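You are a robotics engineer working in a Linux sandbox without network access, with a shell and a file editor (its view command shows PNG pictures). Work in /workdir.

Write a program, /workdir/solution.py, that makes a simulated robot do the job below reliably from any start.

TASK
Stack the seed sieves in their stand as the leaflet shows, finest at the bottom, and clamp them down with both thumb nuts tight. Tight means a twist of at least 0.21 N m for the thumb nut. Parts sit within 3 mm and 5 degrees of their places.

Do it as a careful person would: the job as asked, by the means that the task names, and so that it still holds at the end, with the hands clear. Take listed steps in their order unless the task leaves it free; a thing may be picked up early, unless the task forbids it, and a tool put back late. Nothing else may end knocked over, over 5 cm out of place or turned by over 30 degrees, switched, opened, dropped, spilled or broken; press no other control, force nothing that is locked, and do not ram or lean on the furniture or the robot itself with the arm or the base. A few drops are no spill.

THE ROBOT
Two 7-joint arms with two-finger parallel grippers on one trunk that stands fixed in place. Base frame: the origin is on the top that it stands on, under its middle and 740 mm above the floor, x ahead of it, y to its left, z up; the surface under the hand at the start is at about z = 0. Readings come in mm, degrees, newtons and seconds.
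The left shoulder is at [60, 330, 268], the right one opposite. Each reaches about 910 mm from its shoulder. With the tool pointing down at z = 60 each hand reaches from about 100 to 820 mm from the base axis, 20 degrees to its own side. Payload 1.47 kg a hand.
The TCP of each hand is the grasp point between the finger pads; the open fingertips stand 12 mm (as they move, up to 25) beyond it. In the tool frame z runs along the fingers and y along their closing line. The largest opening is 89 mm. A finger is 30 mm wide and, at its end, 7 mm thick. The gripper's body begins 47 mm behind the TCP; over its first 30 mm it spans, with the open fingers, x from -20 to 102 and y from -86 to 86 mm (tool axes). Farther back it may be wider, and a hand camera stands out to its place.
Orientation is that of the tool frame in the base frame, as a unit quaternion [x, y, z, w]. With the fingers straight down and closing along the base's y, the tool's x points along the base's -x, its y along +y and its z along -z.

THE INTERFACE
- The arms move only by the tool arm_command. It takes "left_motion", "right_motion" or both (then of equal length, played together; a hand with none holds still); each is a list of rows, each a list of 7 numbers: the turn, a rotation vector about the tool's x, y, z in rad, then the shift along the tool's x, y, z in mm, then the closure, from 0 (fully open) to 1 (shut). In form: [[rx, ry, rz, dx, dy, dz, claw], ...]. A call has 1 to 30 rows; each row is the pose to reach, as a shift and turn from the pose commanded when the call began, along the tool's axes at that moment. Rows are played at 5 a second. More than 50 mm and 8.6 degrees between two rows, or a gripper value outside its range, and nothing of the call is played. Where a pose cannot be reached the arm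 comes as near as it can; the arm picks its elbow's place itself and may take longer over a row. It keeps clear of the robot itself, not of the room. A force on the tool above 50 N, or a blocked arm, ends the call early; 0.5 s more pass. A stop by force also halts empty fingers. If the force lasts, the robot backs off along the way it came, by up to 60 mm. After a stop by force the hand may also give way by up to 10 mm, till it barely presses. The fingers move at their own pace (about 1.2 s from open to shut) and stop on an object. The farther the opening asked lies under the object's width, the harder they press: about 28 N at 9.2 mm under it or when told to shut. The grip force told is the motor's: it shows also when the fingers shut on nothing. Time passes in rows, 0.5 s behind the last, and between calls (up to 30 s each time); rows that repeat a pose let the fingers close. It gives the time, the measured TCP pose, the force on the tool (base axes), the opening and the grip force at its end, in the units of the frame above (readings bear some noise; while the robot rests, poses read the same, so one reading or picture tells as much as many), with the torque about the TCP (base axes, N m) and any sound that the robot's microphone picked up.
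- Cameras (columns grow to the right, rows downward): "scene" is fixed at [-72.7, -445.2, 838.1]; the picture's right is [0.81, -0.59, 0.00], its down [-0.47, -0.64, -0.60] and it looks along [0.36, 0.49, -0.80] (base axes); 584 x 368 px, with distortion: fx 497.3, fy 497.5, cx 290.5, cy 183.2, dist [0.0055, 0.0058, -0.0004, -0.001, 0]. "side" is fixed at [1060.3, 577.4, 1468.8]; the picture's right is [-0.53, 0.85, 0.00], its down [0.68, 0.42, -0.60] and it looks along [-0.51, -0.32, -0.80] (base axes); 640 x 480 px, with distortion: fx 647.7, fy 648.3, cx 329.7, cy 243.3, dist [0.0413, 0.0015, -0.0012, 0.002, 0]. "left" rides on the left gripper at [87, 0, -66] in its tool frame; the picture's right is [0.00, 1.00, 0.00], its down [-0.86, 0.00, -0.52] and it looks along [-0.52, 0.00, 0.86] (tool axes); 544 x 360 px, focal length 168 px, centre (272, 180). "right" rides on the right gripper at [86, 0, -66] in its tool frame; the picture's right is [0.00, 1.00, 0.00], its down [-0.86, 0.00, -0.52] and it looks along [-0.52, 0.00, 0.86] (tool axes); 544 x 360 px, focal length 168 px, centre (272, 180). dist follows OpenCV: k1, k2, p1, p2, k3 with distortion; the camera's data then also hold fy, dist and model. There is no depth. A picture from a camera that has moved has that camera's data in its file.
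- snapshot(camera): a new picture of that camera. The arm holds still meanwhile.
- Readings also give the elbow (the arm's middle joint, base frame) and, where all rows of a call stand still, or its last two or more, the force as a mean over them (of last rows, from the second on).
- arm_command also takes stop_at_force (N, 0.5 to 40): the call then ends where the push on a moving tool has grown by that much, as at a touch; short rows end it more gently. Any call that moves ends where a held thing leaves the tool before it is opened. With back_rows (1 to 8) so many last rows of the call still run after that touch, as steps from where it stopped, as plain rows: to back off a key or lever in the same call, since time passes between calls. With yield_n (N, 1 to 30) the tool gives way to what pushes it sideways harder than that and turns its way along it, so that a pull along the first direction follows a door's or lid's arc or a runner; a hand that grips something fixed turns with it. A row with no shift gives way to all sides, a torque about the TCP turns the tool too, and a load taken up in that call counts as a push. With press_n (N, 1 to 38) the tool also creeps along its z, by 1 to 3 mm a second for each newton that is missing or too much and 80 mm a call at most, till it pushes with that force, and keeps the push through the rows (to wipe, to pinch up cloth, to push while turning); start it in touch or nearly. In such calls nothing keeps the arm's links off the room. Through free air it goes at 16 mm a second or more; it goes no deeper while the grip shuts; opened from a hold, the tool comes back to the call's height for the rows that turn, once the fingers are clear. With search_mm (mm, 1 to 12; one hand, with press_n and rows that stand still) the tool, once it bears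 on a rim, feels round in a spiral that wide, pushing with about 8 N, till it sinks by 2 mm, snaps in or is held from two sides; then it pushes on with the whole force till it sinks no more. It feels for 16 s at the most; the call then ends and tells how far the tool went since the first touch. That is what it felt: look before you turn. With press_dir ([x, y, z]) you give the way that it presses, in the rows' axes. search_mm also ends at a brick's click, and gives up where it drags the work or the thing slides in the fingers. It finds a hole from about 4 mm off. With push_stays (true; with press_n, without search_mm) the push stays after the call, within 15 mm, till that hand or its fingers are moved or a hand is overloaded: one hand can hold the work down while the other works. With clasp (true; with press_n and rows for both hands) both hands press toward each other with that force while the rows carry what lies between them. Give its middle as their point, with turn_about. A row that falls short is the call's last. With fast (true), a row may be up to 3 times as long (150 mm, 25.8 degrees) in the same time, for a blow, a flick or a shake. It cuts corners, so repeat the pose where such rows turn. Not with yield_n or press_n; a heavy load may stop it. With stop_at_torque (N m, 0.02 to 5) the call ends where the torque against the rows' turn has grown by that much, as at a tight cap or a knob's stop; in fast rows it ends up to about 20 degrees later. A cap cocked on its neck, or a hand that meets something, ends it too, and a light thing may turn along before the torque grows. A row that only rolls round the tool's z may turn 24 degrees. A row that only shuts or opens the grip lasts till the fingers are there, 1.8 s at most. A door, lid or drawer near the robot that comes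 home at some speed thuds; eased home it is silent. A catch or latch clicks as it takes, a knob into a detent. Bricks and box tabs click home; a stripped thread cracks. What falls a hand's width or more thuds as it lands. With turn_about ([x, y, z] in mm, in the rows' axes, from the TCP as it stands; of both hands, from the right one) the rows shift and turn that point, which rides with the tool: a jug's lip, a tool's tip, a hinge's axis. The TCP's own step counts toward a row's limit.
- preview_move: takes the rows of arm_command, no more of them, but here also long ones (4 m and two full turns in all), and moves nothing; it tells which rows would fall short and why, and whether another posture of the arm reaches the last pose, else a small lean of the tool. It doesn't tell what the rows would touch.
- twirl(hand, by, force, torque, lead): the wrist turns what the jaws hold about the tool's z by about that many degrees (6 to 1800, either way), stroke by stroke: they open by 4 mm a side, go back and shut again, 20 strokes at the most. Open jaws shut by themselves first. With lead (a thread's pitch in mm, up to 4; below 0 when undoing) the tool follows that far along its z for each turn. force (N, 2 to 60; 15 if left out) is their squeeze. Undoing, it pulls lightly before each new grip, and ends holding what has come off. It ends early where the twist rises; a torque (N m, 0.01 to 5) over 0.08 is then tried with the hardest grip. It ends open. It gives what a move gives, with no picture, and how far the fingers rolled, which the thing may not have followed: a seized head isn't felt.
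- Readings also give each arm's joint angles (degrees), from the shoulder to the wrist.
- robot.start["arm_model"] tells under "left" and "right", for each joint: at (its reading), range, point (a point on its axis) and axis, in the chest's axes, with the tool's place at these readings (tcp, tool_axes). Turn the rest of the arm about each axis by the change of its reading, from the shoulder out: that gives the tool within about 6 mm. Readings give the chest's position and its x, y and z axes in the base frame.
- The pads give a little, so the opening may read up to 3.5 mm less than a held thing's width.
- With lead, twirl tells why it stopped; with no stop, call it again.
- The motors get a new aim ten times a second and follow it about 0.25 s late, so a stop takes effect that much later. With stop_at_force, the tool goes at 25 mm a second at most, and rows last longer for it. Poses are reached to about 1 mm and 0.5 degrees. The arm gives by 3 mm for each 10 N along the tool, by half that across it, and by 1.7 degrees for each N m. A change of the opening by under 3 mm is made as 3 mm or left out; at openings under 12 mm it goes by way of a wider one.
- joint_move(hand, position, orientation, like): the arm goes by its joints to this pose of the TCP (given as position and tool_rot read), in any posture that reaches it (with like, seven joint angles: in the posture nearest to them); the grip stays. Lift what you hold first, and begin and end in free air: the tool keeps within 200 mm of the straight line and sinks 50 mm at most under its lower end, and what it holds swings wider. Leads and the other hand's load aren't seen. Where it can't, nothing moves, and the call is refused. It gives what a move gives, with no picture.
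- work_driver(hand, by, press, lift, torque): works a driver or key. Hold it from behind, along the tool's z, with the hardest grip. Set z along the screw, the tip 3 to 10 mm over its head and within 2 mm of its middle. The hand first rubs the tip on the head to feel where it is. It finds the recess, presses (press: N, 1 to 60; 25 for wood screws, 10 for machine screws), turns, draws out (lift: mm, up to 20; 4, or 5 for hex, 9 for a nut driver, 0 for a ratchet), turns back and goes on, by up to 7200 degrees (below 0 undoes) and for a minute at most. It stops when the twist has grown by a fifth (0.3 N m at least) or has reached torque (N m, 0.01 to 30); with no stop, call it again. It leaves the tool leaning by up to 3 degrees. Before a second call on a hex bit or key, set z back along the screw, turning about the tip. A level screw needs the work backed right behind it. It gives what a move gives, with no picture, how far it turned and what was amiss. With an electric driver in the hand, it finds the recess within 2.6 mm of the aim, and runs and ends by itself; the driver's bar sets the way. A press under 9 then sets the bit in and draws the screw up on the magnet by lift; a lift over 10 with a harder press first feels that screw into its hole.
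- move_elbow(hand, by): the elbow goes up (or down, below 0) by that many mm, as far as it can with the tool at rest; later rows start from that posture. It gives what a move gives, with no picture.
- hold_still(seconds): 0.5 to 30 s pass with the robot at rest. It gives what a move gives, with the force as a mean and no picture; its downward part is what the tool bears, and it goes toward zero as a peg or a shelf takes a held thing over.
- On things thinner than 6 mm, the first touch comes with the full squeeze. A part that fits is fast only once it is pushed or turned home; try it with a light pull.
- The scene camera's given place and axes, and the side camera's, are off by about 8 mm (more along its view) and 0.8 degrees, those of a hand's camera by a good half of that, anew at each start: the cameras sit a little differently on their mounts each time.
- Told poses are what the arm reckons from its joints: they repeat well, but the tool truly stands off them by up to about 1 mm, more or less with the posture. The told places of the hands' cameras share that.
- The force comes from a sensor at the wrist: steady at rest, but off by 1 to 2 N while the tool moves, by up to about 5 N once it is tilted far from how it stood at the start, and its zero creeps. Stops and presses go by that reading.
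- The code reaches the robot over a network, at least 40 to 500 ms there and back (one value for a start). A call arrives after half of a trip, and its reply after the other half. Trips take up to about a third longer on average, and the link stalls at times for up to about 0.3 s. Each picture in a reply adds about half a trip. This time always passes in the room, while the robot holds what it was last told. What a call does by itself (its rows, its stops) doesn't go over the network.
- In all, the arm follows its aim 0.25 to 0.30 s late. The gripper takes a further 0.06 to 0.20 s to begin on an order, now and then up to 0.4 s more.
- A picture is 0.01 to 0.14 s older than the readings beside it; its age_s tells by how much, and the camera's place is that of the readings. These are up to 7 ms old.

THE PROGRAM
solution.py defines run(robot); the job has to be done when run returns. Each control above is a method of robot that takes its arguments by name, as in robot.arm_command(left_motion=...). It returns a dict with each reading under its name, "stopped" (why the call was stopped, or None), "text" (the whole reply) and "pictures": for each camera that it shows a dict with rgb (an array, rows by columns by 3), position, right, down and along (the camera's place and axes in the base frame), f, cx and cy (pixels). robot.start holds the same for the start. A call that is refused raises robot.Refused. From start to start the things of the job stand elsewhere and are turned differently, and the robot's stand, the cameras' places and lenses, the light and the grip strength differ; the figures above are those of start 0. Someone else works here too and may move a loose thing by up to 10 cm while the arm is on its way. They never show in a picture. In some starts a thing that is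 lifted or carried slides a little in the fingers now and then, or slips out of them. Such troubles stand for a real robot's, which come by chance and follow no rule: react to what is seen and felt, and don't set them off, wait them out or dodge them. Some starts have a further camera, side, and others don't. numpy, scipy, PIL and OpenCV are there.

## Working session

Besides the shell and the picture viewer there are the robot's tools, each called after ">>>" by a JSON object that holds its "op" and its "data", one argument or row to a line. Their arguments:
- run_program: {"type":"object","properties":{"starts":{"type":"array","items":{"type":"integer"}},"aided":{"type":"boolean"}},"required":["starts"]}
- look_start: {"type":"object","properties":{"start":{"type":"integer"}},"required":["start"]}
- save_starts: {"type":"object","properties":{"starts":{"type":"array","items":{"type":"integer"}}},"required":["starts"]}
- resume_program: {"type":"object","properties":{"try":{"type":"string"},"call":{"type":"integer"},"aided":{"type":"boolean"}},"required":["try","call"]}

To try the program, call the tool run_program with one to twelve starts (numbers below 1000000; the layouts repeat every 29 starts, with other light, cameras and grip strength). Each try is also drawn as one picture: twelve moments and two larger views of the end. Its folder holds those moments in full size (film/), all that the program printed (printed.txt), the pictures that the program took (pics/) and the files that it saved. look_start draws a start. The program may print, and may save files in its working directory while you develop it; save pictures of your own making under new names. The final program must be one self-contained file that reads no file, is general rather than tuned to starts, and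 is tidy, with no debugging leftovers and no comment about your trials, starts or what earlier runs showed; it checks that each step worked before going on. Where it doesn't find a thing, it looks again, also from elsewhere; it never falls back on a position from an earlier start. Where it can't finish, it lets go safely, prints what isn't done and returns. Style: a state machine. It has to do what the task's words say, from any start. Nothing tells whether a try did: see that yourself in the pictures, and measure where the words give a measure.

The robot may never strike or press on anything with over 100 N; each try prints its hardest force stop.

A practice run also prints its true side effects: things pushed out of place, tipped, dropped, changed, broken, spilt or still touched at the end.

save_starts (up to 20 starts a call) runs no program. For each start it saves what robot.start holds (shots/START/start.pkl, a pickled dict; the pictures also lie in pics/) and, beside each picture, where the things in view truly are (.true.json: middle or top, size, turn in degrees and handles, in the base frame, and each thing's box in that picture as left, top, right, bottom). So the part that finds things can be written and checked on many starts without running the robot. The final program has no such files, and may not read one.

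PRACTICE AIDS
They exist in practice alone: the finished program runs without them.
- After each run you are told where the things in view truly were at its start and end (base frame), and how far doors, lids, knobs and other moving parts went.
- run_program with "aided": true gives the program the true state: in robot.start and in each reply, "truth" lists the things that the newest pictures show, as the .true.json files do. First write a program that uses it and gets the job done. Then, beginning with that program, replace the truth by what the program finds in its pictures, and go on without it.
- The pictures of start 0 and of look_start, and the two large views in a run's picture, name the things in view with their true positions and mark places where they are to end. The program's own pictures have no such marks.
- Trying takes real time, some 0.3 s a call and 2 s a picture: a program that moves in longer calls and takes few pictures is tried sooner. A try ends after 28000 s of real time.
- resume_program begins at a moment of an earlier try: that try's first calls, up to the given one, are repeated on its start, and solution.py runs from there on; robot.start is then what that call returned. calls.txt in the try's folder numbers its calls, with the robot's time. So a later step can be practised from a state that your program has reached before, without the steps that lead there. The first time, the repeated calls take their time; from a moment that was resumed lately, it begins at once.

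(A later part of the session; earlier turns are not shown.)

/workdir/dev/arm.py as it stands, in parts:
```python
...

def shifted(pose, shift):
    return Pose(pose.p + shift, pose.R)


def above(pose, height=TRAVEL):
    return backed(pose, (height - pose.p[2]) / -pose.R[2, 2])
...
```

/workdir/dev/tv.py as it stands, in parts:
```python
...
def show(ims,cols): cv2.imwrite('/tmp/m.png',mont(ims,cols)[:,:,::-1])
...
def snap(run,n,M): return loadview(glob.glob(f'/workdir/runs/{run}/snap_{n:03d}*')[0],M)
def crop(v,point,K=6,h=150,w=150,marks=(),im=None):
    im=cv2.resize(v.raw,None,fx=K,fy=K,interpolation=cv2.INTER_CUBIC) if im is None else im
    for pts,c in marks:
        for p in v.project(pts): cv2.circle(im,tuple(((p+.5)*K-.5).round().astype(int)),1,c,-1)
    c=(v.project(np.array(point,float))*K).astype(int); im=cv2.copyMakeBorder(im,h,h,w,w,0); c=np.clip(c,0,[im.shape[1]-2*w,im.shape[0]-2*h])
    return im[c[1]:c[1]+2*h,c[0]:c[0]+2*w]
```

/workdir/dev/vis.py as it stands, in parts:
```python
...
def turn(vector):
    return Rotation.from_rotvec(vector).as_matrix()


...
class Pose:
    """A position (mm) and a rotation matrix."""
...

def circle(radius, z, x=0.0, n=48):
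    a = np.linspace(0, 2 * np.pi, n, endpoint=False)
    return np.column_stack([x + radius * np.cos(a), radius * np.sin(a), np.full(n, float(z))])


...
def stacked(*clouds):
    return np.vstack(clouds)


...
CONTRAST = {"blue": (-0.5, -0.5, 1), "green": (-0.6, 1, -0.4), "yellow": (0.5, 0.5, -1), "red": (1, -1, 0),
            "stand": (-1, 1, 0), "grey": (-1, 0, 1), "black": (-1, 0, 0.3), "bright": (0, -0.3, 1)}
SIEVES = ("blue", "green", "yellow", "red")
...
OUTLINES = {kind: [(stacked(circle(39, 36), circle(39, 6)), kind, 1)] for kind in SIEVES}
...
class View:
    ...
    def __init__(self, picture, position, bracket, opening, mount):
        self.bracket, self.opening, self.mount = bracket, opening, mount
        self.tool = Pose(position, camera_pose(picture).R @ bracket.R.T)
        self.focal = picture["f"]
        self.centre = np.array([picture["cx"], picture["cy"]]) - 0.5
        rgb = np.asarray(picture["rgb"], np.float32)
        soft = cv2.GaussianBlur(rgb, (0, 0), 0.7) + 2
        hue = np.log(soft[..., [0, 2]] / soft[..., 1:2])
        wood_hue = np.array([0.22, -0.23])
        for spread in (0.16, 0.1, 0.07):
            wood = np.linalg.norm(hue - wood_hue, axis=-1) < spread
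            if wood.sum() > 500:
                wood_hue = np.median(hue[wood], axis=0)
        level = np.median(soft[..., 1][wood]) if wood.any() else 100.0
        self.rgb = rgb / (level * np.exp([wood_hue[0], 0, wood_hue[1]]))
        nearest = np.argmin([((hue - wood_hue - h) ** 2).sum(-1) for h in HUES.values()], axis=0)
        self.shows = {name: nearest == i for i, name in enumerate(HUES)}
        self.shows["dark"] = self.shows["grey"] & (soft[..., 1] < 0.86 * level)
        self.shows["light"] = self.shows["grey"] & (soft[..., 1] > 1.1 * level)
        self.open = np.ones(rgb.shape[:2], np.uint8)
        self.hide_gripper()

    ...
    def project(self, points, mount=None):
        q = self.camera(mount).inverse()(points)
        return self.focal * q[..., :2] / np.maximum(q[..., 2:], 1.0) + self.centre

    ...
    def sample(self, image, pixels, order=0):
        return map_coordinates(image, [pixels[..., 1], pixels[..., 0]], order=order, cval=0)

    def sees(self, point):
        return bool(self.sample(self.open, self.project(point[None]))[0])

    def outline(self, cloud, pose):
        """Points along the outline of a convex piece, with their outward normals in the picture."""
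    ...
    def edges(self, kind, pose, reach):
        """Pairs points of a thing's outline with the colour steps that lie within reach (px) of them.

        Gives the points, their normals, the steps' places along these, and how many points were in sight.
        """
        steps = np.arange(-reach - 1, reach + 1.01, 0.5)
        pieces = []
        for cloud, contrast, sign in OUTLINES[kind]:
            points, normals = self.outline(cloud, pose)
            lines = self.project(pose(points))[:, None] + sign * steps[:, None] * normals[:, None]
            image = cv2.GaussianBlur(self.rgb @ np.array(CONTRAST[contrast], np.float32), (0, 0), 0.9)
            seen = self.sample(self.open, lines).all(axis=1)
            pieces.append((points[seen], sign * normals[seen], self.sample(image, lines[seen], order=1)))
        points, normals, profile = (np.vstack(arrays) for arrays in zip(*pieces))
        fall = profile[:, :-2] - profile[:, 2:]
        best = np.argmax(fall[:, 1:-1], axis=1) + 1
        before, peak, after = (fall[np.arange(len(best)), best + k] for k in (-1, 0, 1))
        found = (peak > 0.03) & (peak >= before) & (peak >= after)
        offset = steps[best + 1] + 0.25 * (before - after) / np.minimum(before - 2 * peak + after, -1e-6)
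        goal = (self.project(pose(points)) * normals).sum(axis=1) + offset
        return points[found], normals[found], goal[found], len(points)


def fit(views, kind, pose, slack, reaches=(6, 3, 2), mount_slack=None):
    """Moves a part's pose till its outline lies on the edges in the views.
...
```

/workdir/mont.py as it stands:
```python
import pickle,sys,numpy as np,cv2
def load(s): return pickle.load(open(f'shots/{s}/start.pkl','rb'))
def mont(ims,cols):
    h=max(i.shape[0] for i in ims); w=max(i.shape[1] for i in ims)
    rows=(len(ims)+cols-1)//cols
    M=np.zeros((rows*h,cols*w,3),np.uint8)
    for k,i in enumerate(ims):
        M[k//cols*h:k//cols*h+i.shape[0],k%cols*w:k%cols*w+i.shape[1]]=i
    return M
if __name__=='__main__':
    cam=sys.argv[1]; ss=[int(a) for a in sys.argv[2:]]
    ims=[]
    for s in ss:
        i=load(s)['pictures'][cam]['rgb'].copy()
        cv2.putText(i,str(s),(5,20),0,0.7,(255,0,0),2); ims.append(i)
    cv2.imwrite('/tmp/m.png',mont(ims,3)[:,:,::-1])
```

>>> {"op": "run_program", "data": {
  "starts": [17,18,19,20,21,22],
  "aided": true
}}

```text
start 17: the program ran to its end; ended at 653 s after 395 calls; force stops 0; side effects: sieve lid was dropped, not set down; sieve pan was dropped, not set down; sieve bar was dropped, not set down; picture: runs/025_start17/film.png
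truly, at the start (base frame, mm): catch pan middle [530.0, -341.0, 18.0], turned -71.0 degrees; blue seed sieve middle [437.0, 403.0, 18.0], turned 45.0 degrees; green seed sieve middle [508.0, -162.0, 18.0], turned -128.0 degrees; yellow seed sieve middle [410.0, 176.0, 18.0], turned -83.0 degrees; red seed sieve middle [207.0, -210.0, 18.0], turned -106.0 degrees; sieve lid middle [233.0, 152.0, 18.0], turned -8.0 degrees; clamp bar middle [139.0, -37.0, 7.0], turned 57.0 degrees; thumb nut middle [313.0, -297.0, 12.0], turned -141.0 degrees; thumb nut middle [507.0, 297.0, 12.0], turned 119.0 degrees; sieve stand middle [370.0, 0.0, 100.0], turned -90.0 degrees; seed sieve leaflet middle [696.0, 13.0, 133.0], turned -95.0 degrees
truly, at the end (base frame, mm): catch pan middle [603.0, -504.0, 18.0], turned -108.0 degrees; blue seed sieve middle [344.0, 115.0, 27.0], turned 109.0 degrees; green seed sieve middle [534.0, -159.0, 18.0], turned -160.0 degrees; yellow seed sieve middle [390.0, 194.0, 18.0], turned -152.0 degrees; red seed sieve middle [207.0, -210.0, 18.0], turned -106.0 degrees; sieve lid middle [253.0, -29.0, 18.0], turned 145.0 degrees; clamp bar middle [615.0, -269.0, 7.0], turned -25.0 degrees; thumb nut middle [432.0, -289.0, 12.0], turned 23.0 degrees; thumb nut middle [490.0, 287.0, 12.0], turned -14.0 degrees
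pan False ([603.0, -504.0, 18.0], 180); blue True ([338.0, 100.0, 29.0], 22); green False ([534.0, -159.0, 18.0], 0); yellow True ([390.0, 194.0, 18.0], 0); T the right arm fell short
lid True ([253.0, -29.0, 18.0], 142); bar False ([615.0, -269.0, 7.0], 0); nut False ([432.0, -289.0, 12.0], 180); nut False ([490.0, 287.0, 12.0], 180); END 8 653

start 18: the program ran to its end; ended at 729 s after 426 calls; force stops 0; side effects: none; picture: runs/025_start18/film.png
truly, at the start (base frame, mm): catch pan middle [392.0, -325.0, 18.0], turned -90.0 degrees; blue seed sieve middle [193.0, 386.0, 18.0], turned 42.0 degrees; green seed sieve middle [394.0, -103.0, 18.0], turned -163.0 degrees; yellow seed sieve middle [325.0, 243.0, 18.0], turned -92.0 degrees; red seed sieve middle [262.0, -195.0, 18.0], turned -141.0 degrees; sieve lid middle [155.0, 216.0, 18.0], turned 7.0 degrees; clamp bar middle [136.0, 25.0, 7.0], turned -119.0 degrees; thumb nut middle [290.0, -299.0, 12.0], turned -91.0 degrees; thumb nut middle [376.0, 397.0, 12.0], turned -90.0 degrees; seed sieve leaflet middle [629.0, 104.0, 133.0], turned -102.0 degrees; sieve stand middle [320.0, 50.0, 100.0], turned -90.0 degrees
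truly, at the end (base frame, mm): catch pan middle [432.0, -243.0, 18.0], turned -81.0 degrees; blue seed sieve middle [411.0, 6.0, 26.0], turned -45.0 degrees; green seed sieve middle [493.0, -297.0, 18.0], turned 134.0 degrees; yellow seed sieve middle [482.0, 159.0, 18.0], turned -20.0 degrees; red seed sieve middle [382.0, -340.0, 18.0], turned 124.0 degrees; sieve lid middle [413.0, 109.0, 26.0], turned 54.0 degrees; clamp bar middle [343.0, 46.0, 29.0], turned -93.0 degrees; thumb nut middle [474.0, -288.0, 18.0], turned 142.0 degrees; thumb nut middle [147.0, 5.0, 16.0], turned 142.0 degrees
pan False ([433.0, -246.0, 18.0], 0); blue True ([396.0, 6.0, 29.0], 21); T stopped in row 12 (right hand): the held thing left the tool; the commanded pose is now the measured one
yellow True ([474.0, 153.0, 18.0], 180); red False ([382.0, -340.0, 18.0], 0); lid True ([413.0, 109.0, 26.0], 15); bar True ([343.0, 46.0, 29.0], 179); nut False ([474.0, -288.0, 18.0], 0); nut True ([147.0, 5.0, 16.0], 90); END 8 728

start 19: the program ran to its end; ended at 655 s after 431 calls; force stops 0; side effects: none; picture: runs/025_start19/film.png
truly, at the start (base frame, mm): catch pan middle [422.0, -277.0, 18.0], turned 59.0 degrees; blue seed sieve middle [331.0, 292.0, 18.0], turned -129.0 degrees; green seed sieve middle [350.0, -136.0, 18.0], turned -65.0 degrees; yellow seed sieve middle [497.0, 133.0, 18.0], turned -99.0 degrees; red seed sieve middle [186.0, -9.0, 18.0], turned -92.0 degrees; sieve lid middle [103.0, 179.0, 18.0], turned -68.0 degrees; clamp bar middle [521.0, -84.0, 7.0], turned 65.0 degrees; thumb nut middle [149.0, -159.0, 12.0], turned 138.0 degrees; thumb nut middle [370.0, 193.0, 12.0], turned -82.0 degrees; sieve stand middle [370.0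, 50.0, 100.0], turned -90.0 degrees; seed sieve leaflet middle [687.0, 51.0, 133.0], turned -88.0 degrees
truly, at the end (base frame, mm): catch pan middle [489.0, -297.0, 18.0], turned 122.0 degrees; blue seed sieve middle [329.0, 152.0, 29.0], turned -175.0 degrees; green seed sieve middle [408.0, -74.0, 18.0], turned -128.0 degrees; yellow seed sieve middle [499.0, 148.0, 18.0], turned 80.0 degrees; red seed sieve middle [490.0, -392.0, 18.0], turned 178.0 degrees; sieve lid middle [158.0, 114.0, 18.0], turned -55.0 degrees; clamp bar middle [441.0, -152.0, 7.0], turned 56.0 degrees; thumb nut middle [406.0, -10.0, 28.0], turned 79.0 degrees; thumb nut middle [288.0, -14.0, 12.0], turned -84.0 degrees
pan False ([489.0, -297.0, 18.0], 0); blue True ([329.0, 152.0, 29.0], 20); green False ([424.0, -89.0, 18.0], 0); yellow False ([499.0, 148.0, 18.0], 180); red False ([490.0, -392.0, 18.0], 0); T stopped in row 6 (left hand): the held thing left the tool; the commanded pose is now the measured one
bar False ([441.0, -152.0, 7.0], 0); nut True ([406.0, -10.0, 28.0], 0); nut True ([288.0, -14.0, 12.0], 0); END 8 655

start 20: the program ran to its end; ended at 674 s after 429 calls; force stops 0; side effects: none; picture: runs/025_start20/film.png
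truly, at the start (base frame, mm): catch pan middle [502.0, -305.0, 18.0], turned 119.0 degrees; blue seed sieve middle [400.0, 300.0, 18.0], turned 79.0 degrees; green seed sieve middle [506.0, -142.0, 18.0], turned -141.0 degrees; yellow seed sieve middle [365.0, 167.0, 18.0], turned -57.0 degrees; red seed sieve middle [207.0, -153.0, 18.0], turned -92.0 degrees; sieve lid middle [234.0, 128.0, 18.0], turned -101.0 degrees; clamp bar middle [178.0, -8.0, 7.0], turned -56.0 degrees; thumb nut middle [241.0, -345.0, 12.0], turned 126.0 degrees; thumb nut middle [458.0, 184.0, 12.0], turned 107.0 degrees; sieve stand middle [370.0, -50.0, 100.0], turned -90.0 degrees; seed sieve leaflet middle [688.0, -36.0, 133.0], turned -94.0 degrees
truly, at the end (base frame, mm): catch pan middle [577.0, -357.0, 18.0], turned 66.0 degrees; blue seed sieve middle [546.0, 339.0, 18.0], turned 67.0 degrees; green seed sieve middle [555.0, -271.0, 18.0], turned 14.0 degrees; yellow seed sieve middle [556.0, 110.0, 18.0], turned -169.0 degrees; red seed sieve middle [285.0, -205.0, 18.0], turned -37.0 degrees; sieve lid middle [440.0, 335.0, 18.0], turned -55.0 degrees; clamp bar middle [250.0, 11.0, 7.0], turned -80.0 degrees; thumb nut middle [290.0, -30.0, 12.0], turned 31.0 degrees; thumb nut middle [234.0, 198.0, 12.0], turned 163.0 degrees
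pan False ([577.0, -357.0, 18.0], 180); blue False ([546.0, 339.0, 18.0], 0); green False ([555.0, -271.0, 18.0], 180); yellow False ([556.0, 110.0, 18.0], 180); red True ([262.0, -82.0, 18.0], 0); lid False ([440.0, 335.0, 18.0], 0); bar True None; nut True ([290.0, -30.0, 12.0], 180); nut False ([234.0, 198.0, 12.0], 180); END 8 673

start 21: the program ran to its end; ended at 749 s after 462 calls; force stops 0; side effects: sieve bar was dropped, not set down; sieve lid was dropped, not set down; sieve pan was dropped, not set down; picture: runs/025_start21/film.png
truly, at the start (base frame, mm): catch pan middle [285.0, -458.0, 18.0], turned 66.0 degrees; blue seed sieve middle [148.0, 173.0, 18.0], turned 154.0 degrees; green seed sieve middle [386.0, -299.0, 18.0], turned -111.0 degrees; yellow seed sieve middle [444.0, 135.0, 18.0], turned 105.0 degrees; red seed sieve middle [265.0, -288.0, 18.0], turned -66.0 degrees; sieve lid middle [158.0, 41.0, 18.0], turned 171.0 degrees; clamp bar middle [137.0, -70.0, 7.0], turned -156.0 degrees; thumb nut middle [150.0, -166.0, 12.0], turned -151.0 degrees; thumb nut middle [310.0, 60.0, 12.0], turned 117.0 degrees; seed sieve leaflet middle [628.0, -95.0, 133.0], turned -97.0 degrees; sieve stand middle [320.0, -100.0, 100.0], turned -90.0 degrees
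truly, at the end (base frame, mm): catch pan middle [244.0, -36.0, 29.0], turned 158.0 degrees; blue seed sieve middle [560.0, 456.0, 18.0], turned -83.0 degrees; green seed sieve middle [495.0, -73.0, 18.0], turned -157.0 degrees; yellow seed sieve middle [445.0, 309.0, 18.0], turned 125.0 degrees; red seed sieve middle [530.0, -478.0, 18.0], turned -110.0 degrees; sieve lid middle [414.0, 183.0, 18.0], turned -88.0 degrees; clamp bar middle [393.0, -101.0, 15.0], turned -90.0 degrees; thumb nut middle [572.0, -412.0, 12.0], turned 119.0 degrees; thumb nut middle [419.0, 452.0, 12.0], turned -3.0 degrees
pan True ([244.0, -36.0, 29.0], 21); blue False ([560.0, 456.0, 18.0], 0); green True ([445.0, -73.0, 18.0], 0); yellow False ([445.0, 309.0, 18.0], 0); red False ([530.0, -478.0, 18.0], 180); lid False ([414.0, 183.0, 18.0], 0); bar True ([393.0, -101.0, 15.0], 36); T stopped in row 9 (right hand): the held thing left the tool; the commanded pose is now the measured one
nut False ([419.0, 452.0, 12.0], 180); END 8 748

start 22: the program ran to its end; ended at 801 s after 414 calls; force stops 0; side effects: none; picture: runs/025_start22/film.png
truly, at the start (base frame, mm): catch pan middle [441.0, -273.0, 18.0], turned 83.0 degrees; blue seed sieve middle [165.0, 179.0, 18.0], turned -47.0 degrees; green seed sieve middle [506.0, -128.0, 18.0], turned -94.0 degrees; yellow seed sieve middle [440.0, 161.0, 18.0], turned -124.0 degrees; red seed sieve middle [196.0, -261.0, 18.0], turned -171.0 degrees; sieve lid middle [497.0, 372.0, 18.0], turned 104.0 degrees; clamp bar middle [152.0, -14.0, 7.0], turned -108.0 degrees; thumb nut middle [282.0, -239.0, 12.0], turned -94.0 degrees; thumb nut middle [324.0, 187.0, 12.0], turned 38.0 degrees; seed sieve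 leaflet middle [702.0, -61.0, 133.0], turned -88.0 degrees; sieve stand middle [370.0, 0.0, 100.0], turned -90.0 degrees
truly, at the end (base frame, mm): catch pan middle [467.0, -209.0, 18.0], turned 34.0 degrees; blue seed sieve middle [561.0, 33.0, 18.0], turned -155.0 degrees; green seed sieve middle [480.0, -354.0, 18.0], turned -154.0 degrees; yellow seed sieve middle [354.0, 139.0, 18.0], turned -93.0 degrees; red seed sieve middle [481.0, -30.0, 18.0], turned -164.0 degrees; sieve lid middle [400.0, 263.0, 18.0], turned 79.0 degrees; clamp bar middle [380.0, -76.0, 32.0], turned -136.0 degrees; thumb nut middle [313.0, 61.0, 28.0], turned -92.0 degrees; thumb nut middle [324.0, 187.0, 12.0], turned 38.0 degrees
pan False ([467.0, -209.0, 18.0], 0); blue True ([561.0, 33.0, 18.0], 0); green False ([480.0, -354.0, 18.0], 0); yellow True ([354.0, 139.0, 18.0], 0); red True ([471.0, -32.0, 18.0], 0); lid False ([400.0, 263.0, 18.0], 0); bar False ([380.0, -76.0, 32.0], 90); nut True ([313.0, 61.0, 28.0], 0); no room to grasp: nut
END 8 800
```

```bash
cd /workdir/dev; cat > fd.py <<'E'
from tv import *
import os
CASES=[]
for s in range(17,23):
    run=f'025_start{s}'; meta,a,b=pickle.load(open(f'/workdir/runs/{run}/meta.pkl','rb'))
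    for kind,t,first in meta: CASES.append((run,kind,t,first,(a,b)))
def mounts(run):
    s=pickle.load(open(f'/workdir/runs/{run}/states.pkl','rb')); st=s[max(s)]
    return {a['name']:a['mount'] for a in st[2]}, st[1]
def views_of(case):
    M,_=mounts(case[0]); return [snap(case[0],case[3]+k,M) for k in range(4)]
E
python3 - <<'P'
from fd import *
ims=[]
for i,c in enumerate(CASES):
    if c[2]['tilt']>5 or (c[1] in('pan','nut','green') and c[0].endswith('19')):
        vs=views_of(c); K=2 if c[1]!='nut' else 4
        im=np.vstack([crop(v,c[2]['centre'],K,90,90) for v in vs[::2]]).copy()
        cv2.putText(im,f"{i} {c[1]} {c[2]['tilt']}",(3,14),0,0.5,(255,255,0),1); ims.append(im)
show(ims,9); print(len(CASES),len(ims))
P
```

```text
48 26
```

View /tmp/m.png

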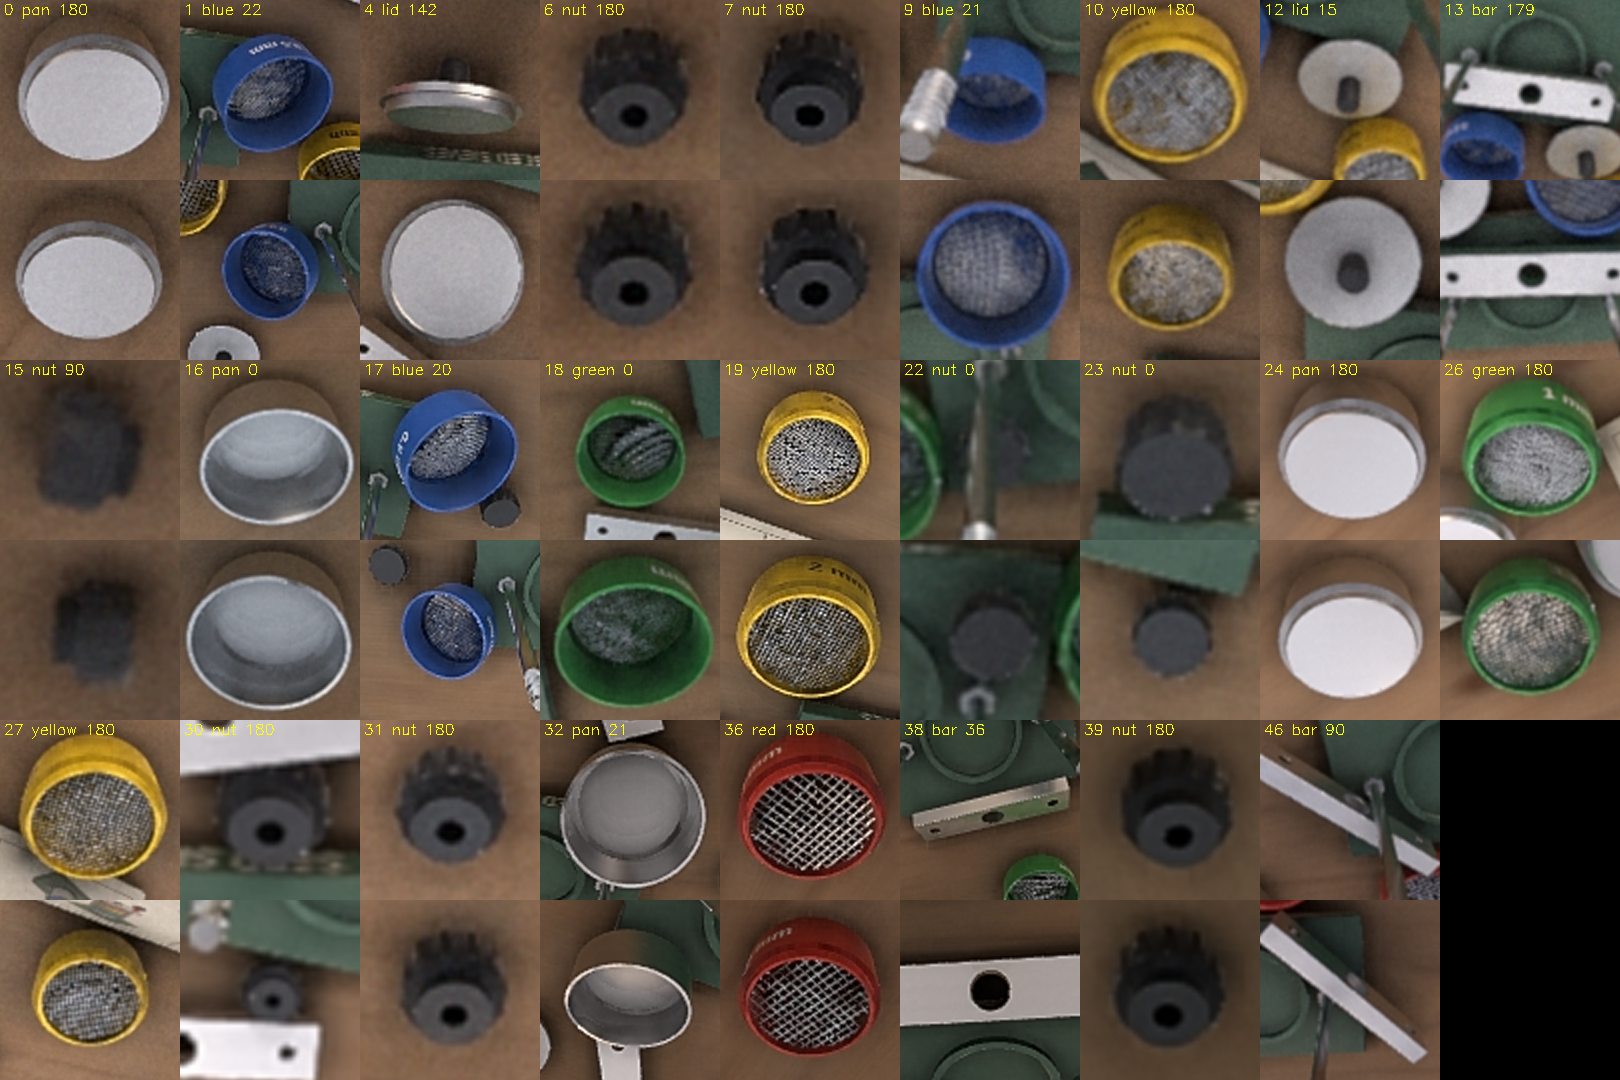

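```bash
cd /workdir/dev; cat > t1.py <<'P'
from fd import *
import vis
for i,kind,con,sign,radii,z in [(0,'pan','grey',1,np.arange(34,40,.5),36),(24,'pan','grey',1,np.arange(34,40,.5),36),(0,'pan','bright',1,np.arange(34,40,.5),36),(24,'pan','bright',1,np.arange(34,40,.5),36),(10,'y','yellow',-1,np.arange(31,37,.5),35),(36,'y','red',-1,np.arange(31,37,.5),35),(26,'y','green',-1,np.arange(31,37,.5),35),(6,'n','bright',-1,np.arange(3,6,.5),23)]:
    c=CASES[i]; vs=views_of(c); out=[]
    for r in radii:
        OUTLINES['t']=[(circle(r,z),con,sign)]
        p,a=fit(vs,'t',Pose([*c[2]['centre'][:2],0]),[3,3,3,0,0,0],(3,2,2)); out.append(f"{r}:{a:.2f}/{p.p[2]:.1f}")
    print(i,kind,con,' '.join(out))
P
python3 t1.py
```

```text
0 pan grey 34.0:0.84/0.2 34.5:0.89/-0.0 35.0:0.80/-0.2 35.5:0.49/-0.9 36.0:0.46/-1.5 36.5:0.46/-2.2 37.0:0.48/-2.8 37.5:0.51/-3.3 38.0:0.56/-4.0 38.5:0.66/-4.9 39.0:0.97/-5.8 39.5:0.98/-5.8
24 pan grey 34.0:0.85/0.5 34.5:0.86/0.2 35.0:0.78/0.1 35.5:0.60/-0.2 36.0:0.52/-0.3 36.5:0.45/-1.7 37.0:0.46/-2.5 37.5:0.50/-3.1 38.0:0.54/-3.9 38.5:0.73/-4.7 39.0:0.96/-5.6 39.5:1.00/-5.6
0 pan bright 34.0:0.87/0.2 34.5:0.91/-0.1 35.0:0.82/-0.3 35.5:0.50/-1.0 36.0:0.48/-1.6 36.5:0.46/-2.3 37.0:0.48/-2.8 37.5:0.51/-3.4 38.0:0.56/-4.1 38.5:0.67/-5.0 39.0:0.97/-5.9 39.5:0.96/-5.8
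24 pan bright 34.0:0.88/0.4 34.5:0.90/0.1 35.0:0.82/-0.0 35.5:0.62/-0.3 36.0:0.53/-0.5 36.5:0.46/-1.8 37.0:0.47/-2.6 37.5:0.50/-3.2 38.0:0.55/-4.0 38.5:0.75/-4.9 39.0:0.96/-5.7 39.5:0.99/-5.6
10 y yellow 31.0:0.89/-2.5 31.5:0.87/-2.8 32.0:0.68/-3.5 32.5:0.55/-4.3 33.0:0.36/-2.9 33.5:0.28/-0.9 34.0:0.28/3.9 34.5:0.25/4.9 35.0:0.22/5.7 35.5:0.14/4.2 36.0:0.14/2.2 36.5:0.14/1.4
36 y red 31.0:0.72/-1.8 31.5:0.72/-2.0 32.0:0.63/-2.8 32.5:0.57/-3.8 33.0:0.50/-4.6 33.5:0.32/-2.9 34.0:0.25/-1.0 34.5:0.25/6.1 35.0:0.14/2.7 35.5:0.18/-0.9 36.0:0.14/0.1 36.5:0.00/0.0
26 y green 31.0:0.88/-1.2 31.5:0.95/-1.1 32.0:0.88/-1.4 32.5:0.64/-2.5 33.0:0.58/-3.6 33.5:0.51/-4.4 34.0:0.46/-5.2 34.5:0.41/-5.8 35.0:0.29/-2.4 35.5:0.26/-1.8 36.0:0.25/-1.3 36.5:0.21/-0.6
6 n bright 3.0:0.93/-0.2 3.5:1.00/-0.4 4.0:1.00/-0.4 4.5:0.88/-0.7 5.0:0.47/-0.6 5.5:0.35/-0.2
```

```bash
cd /workdir/dev; cat > fall.py <<'P'


# ---------------------------------------------------------------- things that have fallen

# Height of the middle of each part's body over its foot.
MIDDLE = {kind: 21 for kind in SIEVES + ("pan",)}
MIDDLE.update(lid=8, bar=7, nut=15)
# The outlines that a fallen part may show, each with the rolls (degrees) to try.
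LYING = {kind: {kind: (0, 20, 45, 70, 90)} for kind in SIEVES}
LYING.update(pan={"pan": (0, 20, 40), "pan on its side": (70, 90)}, lid={"lid": (0, 20, 40, 55)},
             bar={"bar": (0, 35), "bar on its side": (90,)}, nut={"nut": (0, 30, 60, 90, 120, 150, 180)})
OUTLINES["pan on its side"] = [(stacked(circle(39, 36), circle(39, 6)), "grey", 1)]
OUTLINES["bar on its side"] = [(np.array([[x, 16, z] for x in (-72, 72) for z in (0, 14)], float), "grey", 1)]


def about_middle(kind, point, R):
    return Pose(point, R) @ Pose([0, 0, -MIDDLE[kind]])


def flipped(kind, pose):
    return about_middle(kind, pose([0, 0, MIDDLE[kind]]), pose.R @ turn([np.pi, 0, 0]))


def fit_lying(views, kind, point):
    """Tries all ways in which a part may lie near the point. Gives the best as (outline's name, pose, agreed)."""
    shifts = (3.5 if kind == "nut" else 5.0) * np.array(list(product(range(-4, 5), repeat=3)))
    shifts = shifts[point[2] + shifts[:, 2] > MIDDLE[kind] / 2 - 3]
    pitches = (0, -12, 12) if kind == "bar" else (0,)
    tries = []
    for name, rolls in LYING[kind].items():
        cloud, contrast, _ = OUTLINES[name][0]
        images = [view.contrast(contrast, 1.5) for view in views]
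        for roll, pitch, yaw in product(rolls, pitches, range(0, 360, 8 if kind == "bar" else 30)):
            if yaw and roll % 180 == 0 and kind != "bar":
                continue
            pose = about_middle(kind, point, Rotation.from_euler("xyz", [roll, pitch, yaw], degrees=True).as_matrix())
            score = np.zeros(len(shifts))
            for view, image in zip(views, images):
                points, normals = (array[::3] for array in view.outline(cloud, pose))
                pixels = view.project(pose(points) + shifts[:, None])
                step = view.sample(image, pixels - 2 * normals) - view.sample(image, pixels + 2 * normals)
                score += (np.tanh(step / 0.1) * view.sample(view.open, pixels)).mean(axis=1)
            tries.append((score.max(), name, shifted(pose, shifts[score.argmax()])))
    tries.sort(key=lambda attempt: -attempt[0])
    slack = [8, 8, 8, 8, 8, 8 * (kind == "bar")]
    fits = [(name, *fit(views, name, pose, slack, (6, 4, 3, 2, 2))) for _, name, pose in tries[:8]]
    return max(fits, key=lambda result: result[2])
P
python3 - <<'P'
import re
s=open('vis.py').read()
s=s.replace('''            image = cv2.GaussianBlur(self.rgb @ np.array(CONTRAST[contrast], np.float32), (0, 0), 0.9)
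            seen = self.sample(self.open, lines).all(axis=1)
            pieces.append((points[seen], sign * normals[seen], self.sample(image, lines[seen], order=1)))
''','''            seen = self.sample(self.open, lines).all(axis=1)
            profile = self.sample(self.contrast(contrast, 0.9), lines[seen], order=1)
            pieces.append((points[seen], sign * normals[seen], profile))
''')
s=s.replace('''    def sees(self, point):''','''    def contrast(self, name, blur):
        if (name, blur) not in self.mixes:
            self.mixes[name, blur] = cv2.GaussianBlur(self.rgb @ np.array(CONTRAST[name], np.float32), (0, 0), blur)
        return self.mixes[name, blur]

    def sees(self, point):''')
s=s.replace('''        self.open = np.ones(rgb.shape[:2], np.uint8)
''','''        self.mixes = {}
        self.open = np.ones(rgb.shape[:2], np.uint8)
''')
s=s.replace('''def circle(radius, z''','''def shifted(pose, shift):
    return Pose(pose.p + shift, pose.R)


def circle(radius, z''',1)
open('vis.py','w').write(s)
s=open('arm.py').read()
s=s.replace('''def shifted(pose, shift):
    return Pose(pose.p + shift, pose.R)


''','')
open('arm.py','w').write(s)
P
cat > t2.py <<'P'
from fd import *
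import vis
exec(open('fall.py').read())
rng=np.random.default_rng(0); res={}
for i,c in enumerate(CASES):
    if len(sys.argv)>1 and str(i) not in sys.argv[1:]: continue
    vs=views_of(c); kind=c[1]; t=c[2]; t0=time.time()
    name,p,a=fit_lying(vs,kind,np.array(t['centre'])+rng.uniform(-1,1,3)*(12 if kind!='nut' else 8))
    res[i]=(name,p,a)
    tilt=np.degrees(np.arccos(p.R[2,2]))
    print(i,name,t['tilt'],f'{tilt:.0f} a={a:.2f}',(p([0,0,MIDDLE[kind]])-t['centre']).round(1),f'{time.time()-t0:.1f}s')
if len(sys.argv)==1: pickle.dump({k:(n,p.p,p.R,a) for k,(n,p,a) in res.items()},open('/tmp/fits.pkl','wb'))
P
python3 t2.py
```

```text
0 pan 180 0 a=0.98 [ 0.4  0.7 -2.8] 0.5s
1 blue 22 20 a=0.98 [0.1 1.  3.9] 0.7s
2 green 0 1 a=0.94 [-0.5 -0.1  3.2] 0.7s
3 yellow 0 1 a=0.78 [ 0.2 -0.8  2.2] 0.5s
4 lid 142 32 a=0.65 [6.  0.  8.1] 0.6s
5 bar 0 0 a=1.00 [ 0.   0.8 -0.3] 2.4s
6 nut 180 3 a=0.94 [ 0.4 -0.3 -2.1] 0.5s
7 nut 180 8 a=0.94 [ 0.6 -0.3 -1.5] 0.6s
8 pan 0 1 a=0.90 [ 0.5 -0.7  3.8] 0.7s
9 blue 21 20 a=0.89 [1.5 0.2 3.5] 0.7s
10 yellow 180 2 a=0.79 [ 0.3 -0.2 -1.8] 0.6s
11 red 0 1 a=0.97 [ 0.7 -0.9  3. ] 0.6s
12 lid 15 13 a=0.98 [ -2.4  -1.2 -10.1] 0.6s
13 bar 179 2 a=0.82 [ 0.  -0.9 -0.4] 2.9s
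14 nut 0 129 a=0.26 [  1.5 -15.4  16.2] 0.6s
15 nut 90 89 a=0.83 [-2.4 -3.7 -0.4] 0.6s
16 pan 0 1 a=0.88 [ 0.3 -0.1  3.6] 0.7s
17 blue 20 19 a=1.00 [-0.3  2.   3.3] 0.6s
18 green 0 0 a=0.95 [-0.2  0.3  3.4] 0.6s
19 yellow 180 4 a=0.76 [ 0.1  0.8 -1.3] 0.5s
20 red 0 0 a=0.93 [ 0.5 -0.   3. ] 0.6s
21 bar 0 0 a=1.00 [ 0.6 -0.  -0.1] 3.6s
22 nut 0 115 a=0.37 [  7.3  23.5 -10.5] 0.8s
23 nut 0 131 a=0.73 [-0.2 -1.2  0.2] 0.8s
24 pan 180 0 a=0.97 [ 0.8  0.9 -2.6] 0.8s
25 blue 0 1 a=0.99 [-0.4  0.2  3.7] 0.9s
26 green 180 0 a=0.87 [ 0.5  0.4 -2.2] 0.8s
27 yellow 180 3 a=0.81 [-0.6  0.4 -1.2] 0.9s
28 red 0 0 a=0.89 [-0.1  0.1  2.7] 0.8s
29 lid 0 0 a=1.00 [ -0.7   0.1 -10.3] 0.7s
30 nut 180 149 a=0.51 [ 2.2  0.2 -0.8] 0.6s
31 nut 180 2 a=0.97 [-0.3 -0.2 -2. ] 0.9s
32 pan 21 20 a=0.94 [-1.6  0.3  3.1] 0.8s
33 blue 0 0 a=1.00 [-0.4  0.5  3.7] 0.7s
34 green 0 0 a=0.99 [-0.5  0.7  2.9] 0.7s
35 yellow 0 1 a=0.88 [-0.2  0.6  2.4] 0.9s
36 red 180 1 a=0.93 [ 0.   0.4 -2.6] 0.8s
37 lid 0 0 a=1.00 [  0.    0.3 -10.4] 0.6s
38 bar 36 35 a=0.96 [-0.1  0.4 -0.7] 3.8s
39 nut 180 1 a=0.96 [-0.8  0.6 -1.9] 0.7s
40 pan 0 1 a=0.92 [ 0.5 -0.4  3.7] 1.0s
41 blue 0 0 a=1.00 [-0.6 -0.9  3.5] 0.8s
42 green 0 1 a=0.98 [0.1 0.1 3.1] 0.7s
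43 yellow 0 2 a=0.68 [-1.3 -0.7  2.7] 0.8s
44 red 0 1 a=0.88 [ 0.3 -0.5  3.3] 0.7s
45 lid 0 0 a=1.00 [ -0.1  -0.6 -10.4] 0.8s
46 bar on its side 90 90 a=0.94 [ 0.5  0.4 -0.3] 3.6s
47 nut 0 124 a=0.45 [-0.8 -2.3  0.4] 0.8s
```

```bash
cd /workdir/dev; cat > t3.py <<'P'
from fd import *
import vis
exec(open('fall.py').read())
F=pickle.load(open('/tmp/fits.pkl','rb'))
for k in SIEVES: OUTLINES[k+' foot']=[(circle(31.3,2.5),k,-1)]
OUTLINES['pan foot']=OUTLINES['lid foot']=[(circle(34.5,0),'bright',1)]
OUTLINES['nut foot']=[(circle(3.7,0,n=24),'bright',-1)]
for i,c in enumerate(CASES):
    kind=c[1]; t=c[2]
    if kind=='bar': continue
    vs=views_of(c); n,p,R,a=F[i]; P=Pose(p,R)
    if P.R[2,2]<0: P=flipped(kind,P)
    print(i,kind,t['tilt'],' '.join(f"{fit(vs,kind+' foot',Q,[1,1,1,0,0,0],(2,2))[1]:.2f}" for Q in (P,flipped(kind,P))),end=' | ' if i%3 else '\n')
P
python3 t3.py; python3 - <<'P'
import sys; sys.path.insert(0,'/workdir/dev')
from fd import *
for i in (22,47,23):
    c=CASES[i]; v=views_of(c)[2]; p=v.project(np.array(c[2]['centre'])+[0,0,10]).astype(int)
    print(v.rgb[p[1]-2:p[1]+3,p[0]-2:p[0]+3].mean((0,1)), np.median(v.rgb[v.shows['stand']&(v.open>0)],axis=0), np.median(v.rgb[v.shows['light']&(v.open>0)],axis=0))
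P
```

```text
0 pan 180 0.07 0.90
1 blue 22 0.14 0.26 | 2 green 0 0.04 0.07 | 3 yellow 0 0.13 0.27
4 lid 142 0.21 0.65 | 6 nut 180 0.07 1.00
7 nut 180 0.10 1.00 | 8 pan 0 0.35 0.47 | 9 blue 21 0.10 0.23
10 yellow 180 0.08 0.84 | 11 red 0 0.12 0.25 | 12 lid 15 0.14 0.34
14 nut 0 0.15 0.31 | 15 nut 90 0.27 0.10
16 pan 0 0.33 0.46 | 17 blue 20 0.06 0.44 | 18 green 0 0.06 0.11
19 yellow 180 0.12 0.69 | 20 red 0 0.17 0.14 | 22 nut 0 0.14 0.11 | 23 nut 0 0.22 0.00 | 24 pan 180 0.06 0.90
25 blue 0 0.04 0.22 | 26 green 180 0.02 0.94 | 27 yellow 180 0.07 0.81
28 red 0 0.23 0.11 | 29 lid 0 0.24 0.35 | 30 nut 180 0.30 0.65
31 nut 180 0.11 1.00 | 32 pan 21 0.44 0.41 | 33 blue 0 0.03 0.28
34 green 0 0.06 0.08 | 35 yellow 0 0.12 0.33 | 36 red 180 0.15 0.74
37 lid 0 0.23 0.36 | 39 nut 180 0.06 1.00
40 pan 0 0.37 0.47 | 41 blue 0 0.06 0.22 | 42 green 0 0.08 0.04
43 yellow 0 0.32 0.24 | 44 red 0 0.18 0.23 | 45 lid 0 0.24 0.36
47 nut 0 0.11 0.00 | [0.47 0.59 0.79] [0.57 0.89 0.93] [1.28 1.56 1.98]
[0.44 0.56 0.77] [0.46 0.73 0.81] [1.23 1.52 1.95]
[0.5  0.64 0.86] [0.55 0.89 0.96] [1.26 1.54 1.93]
```

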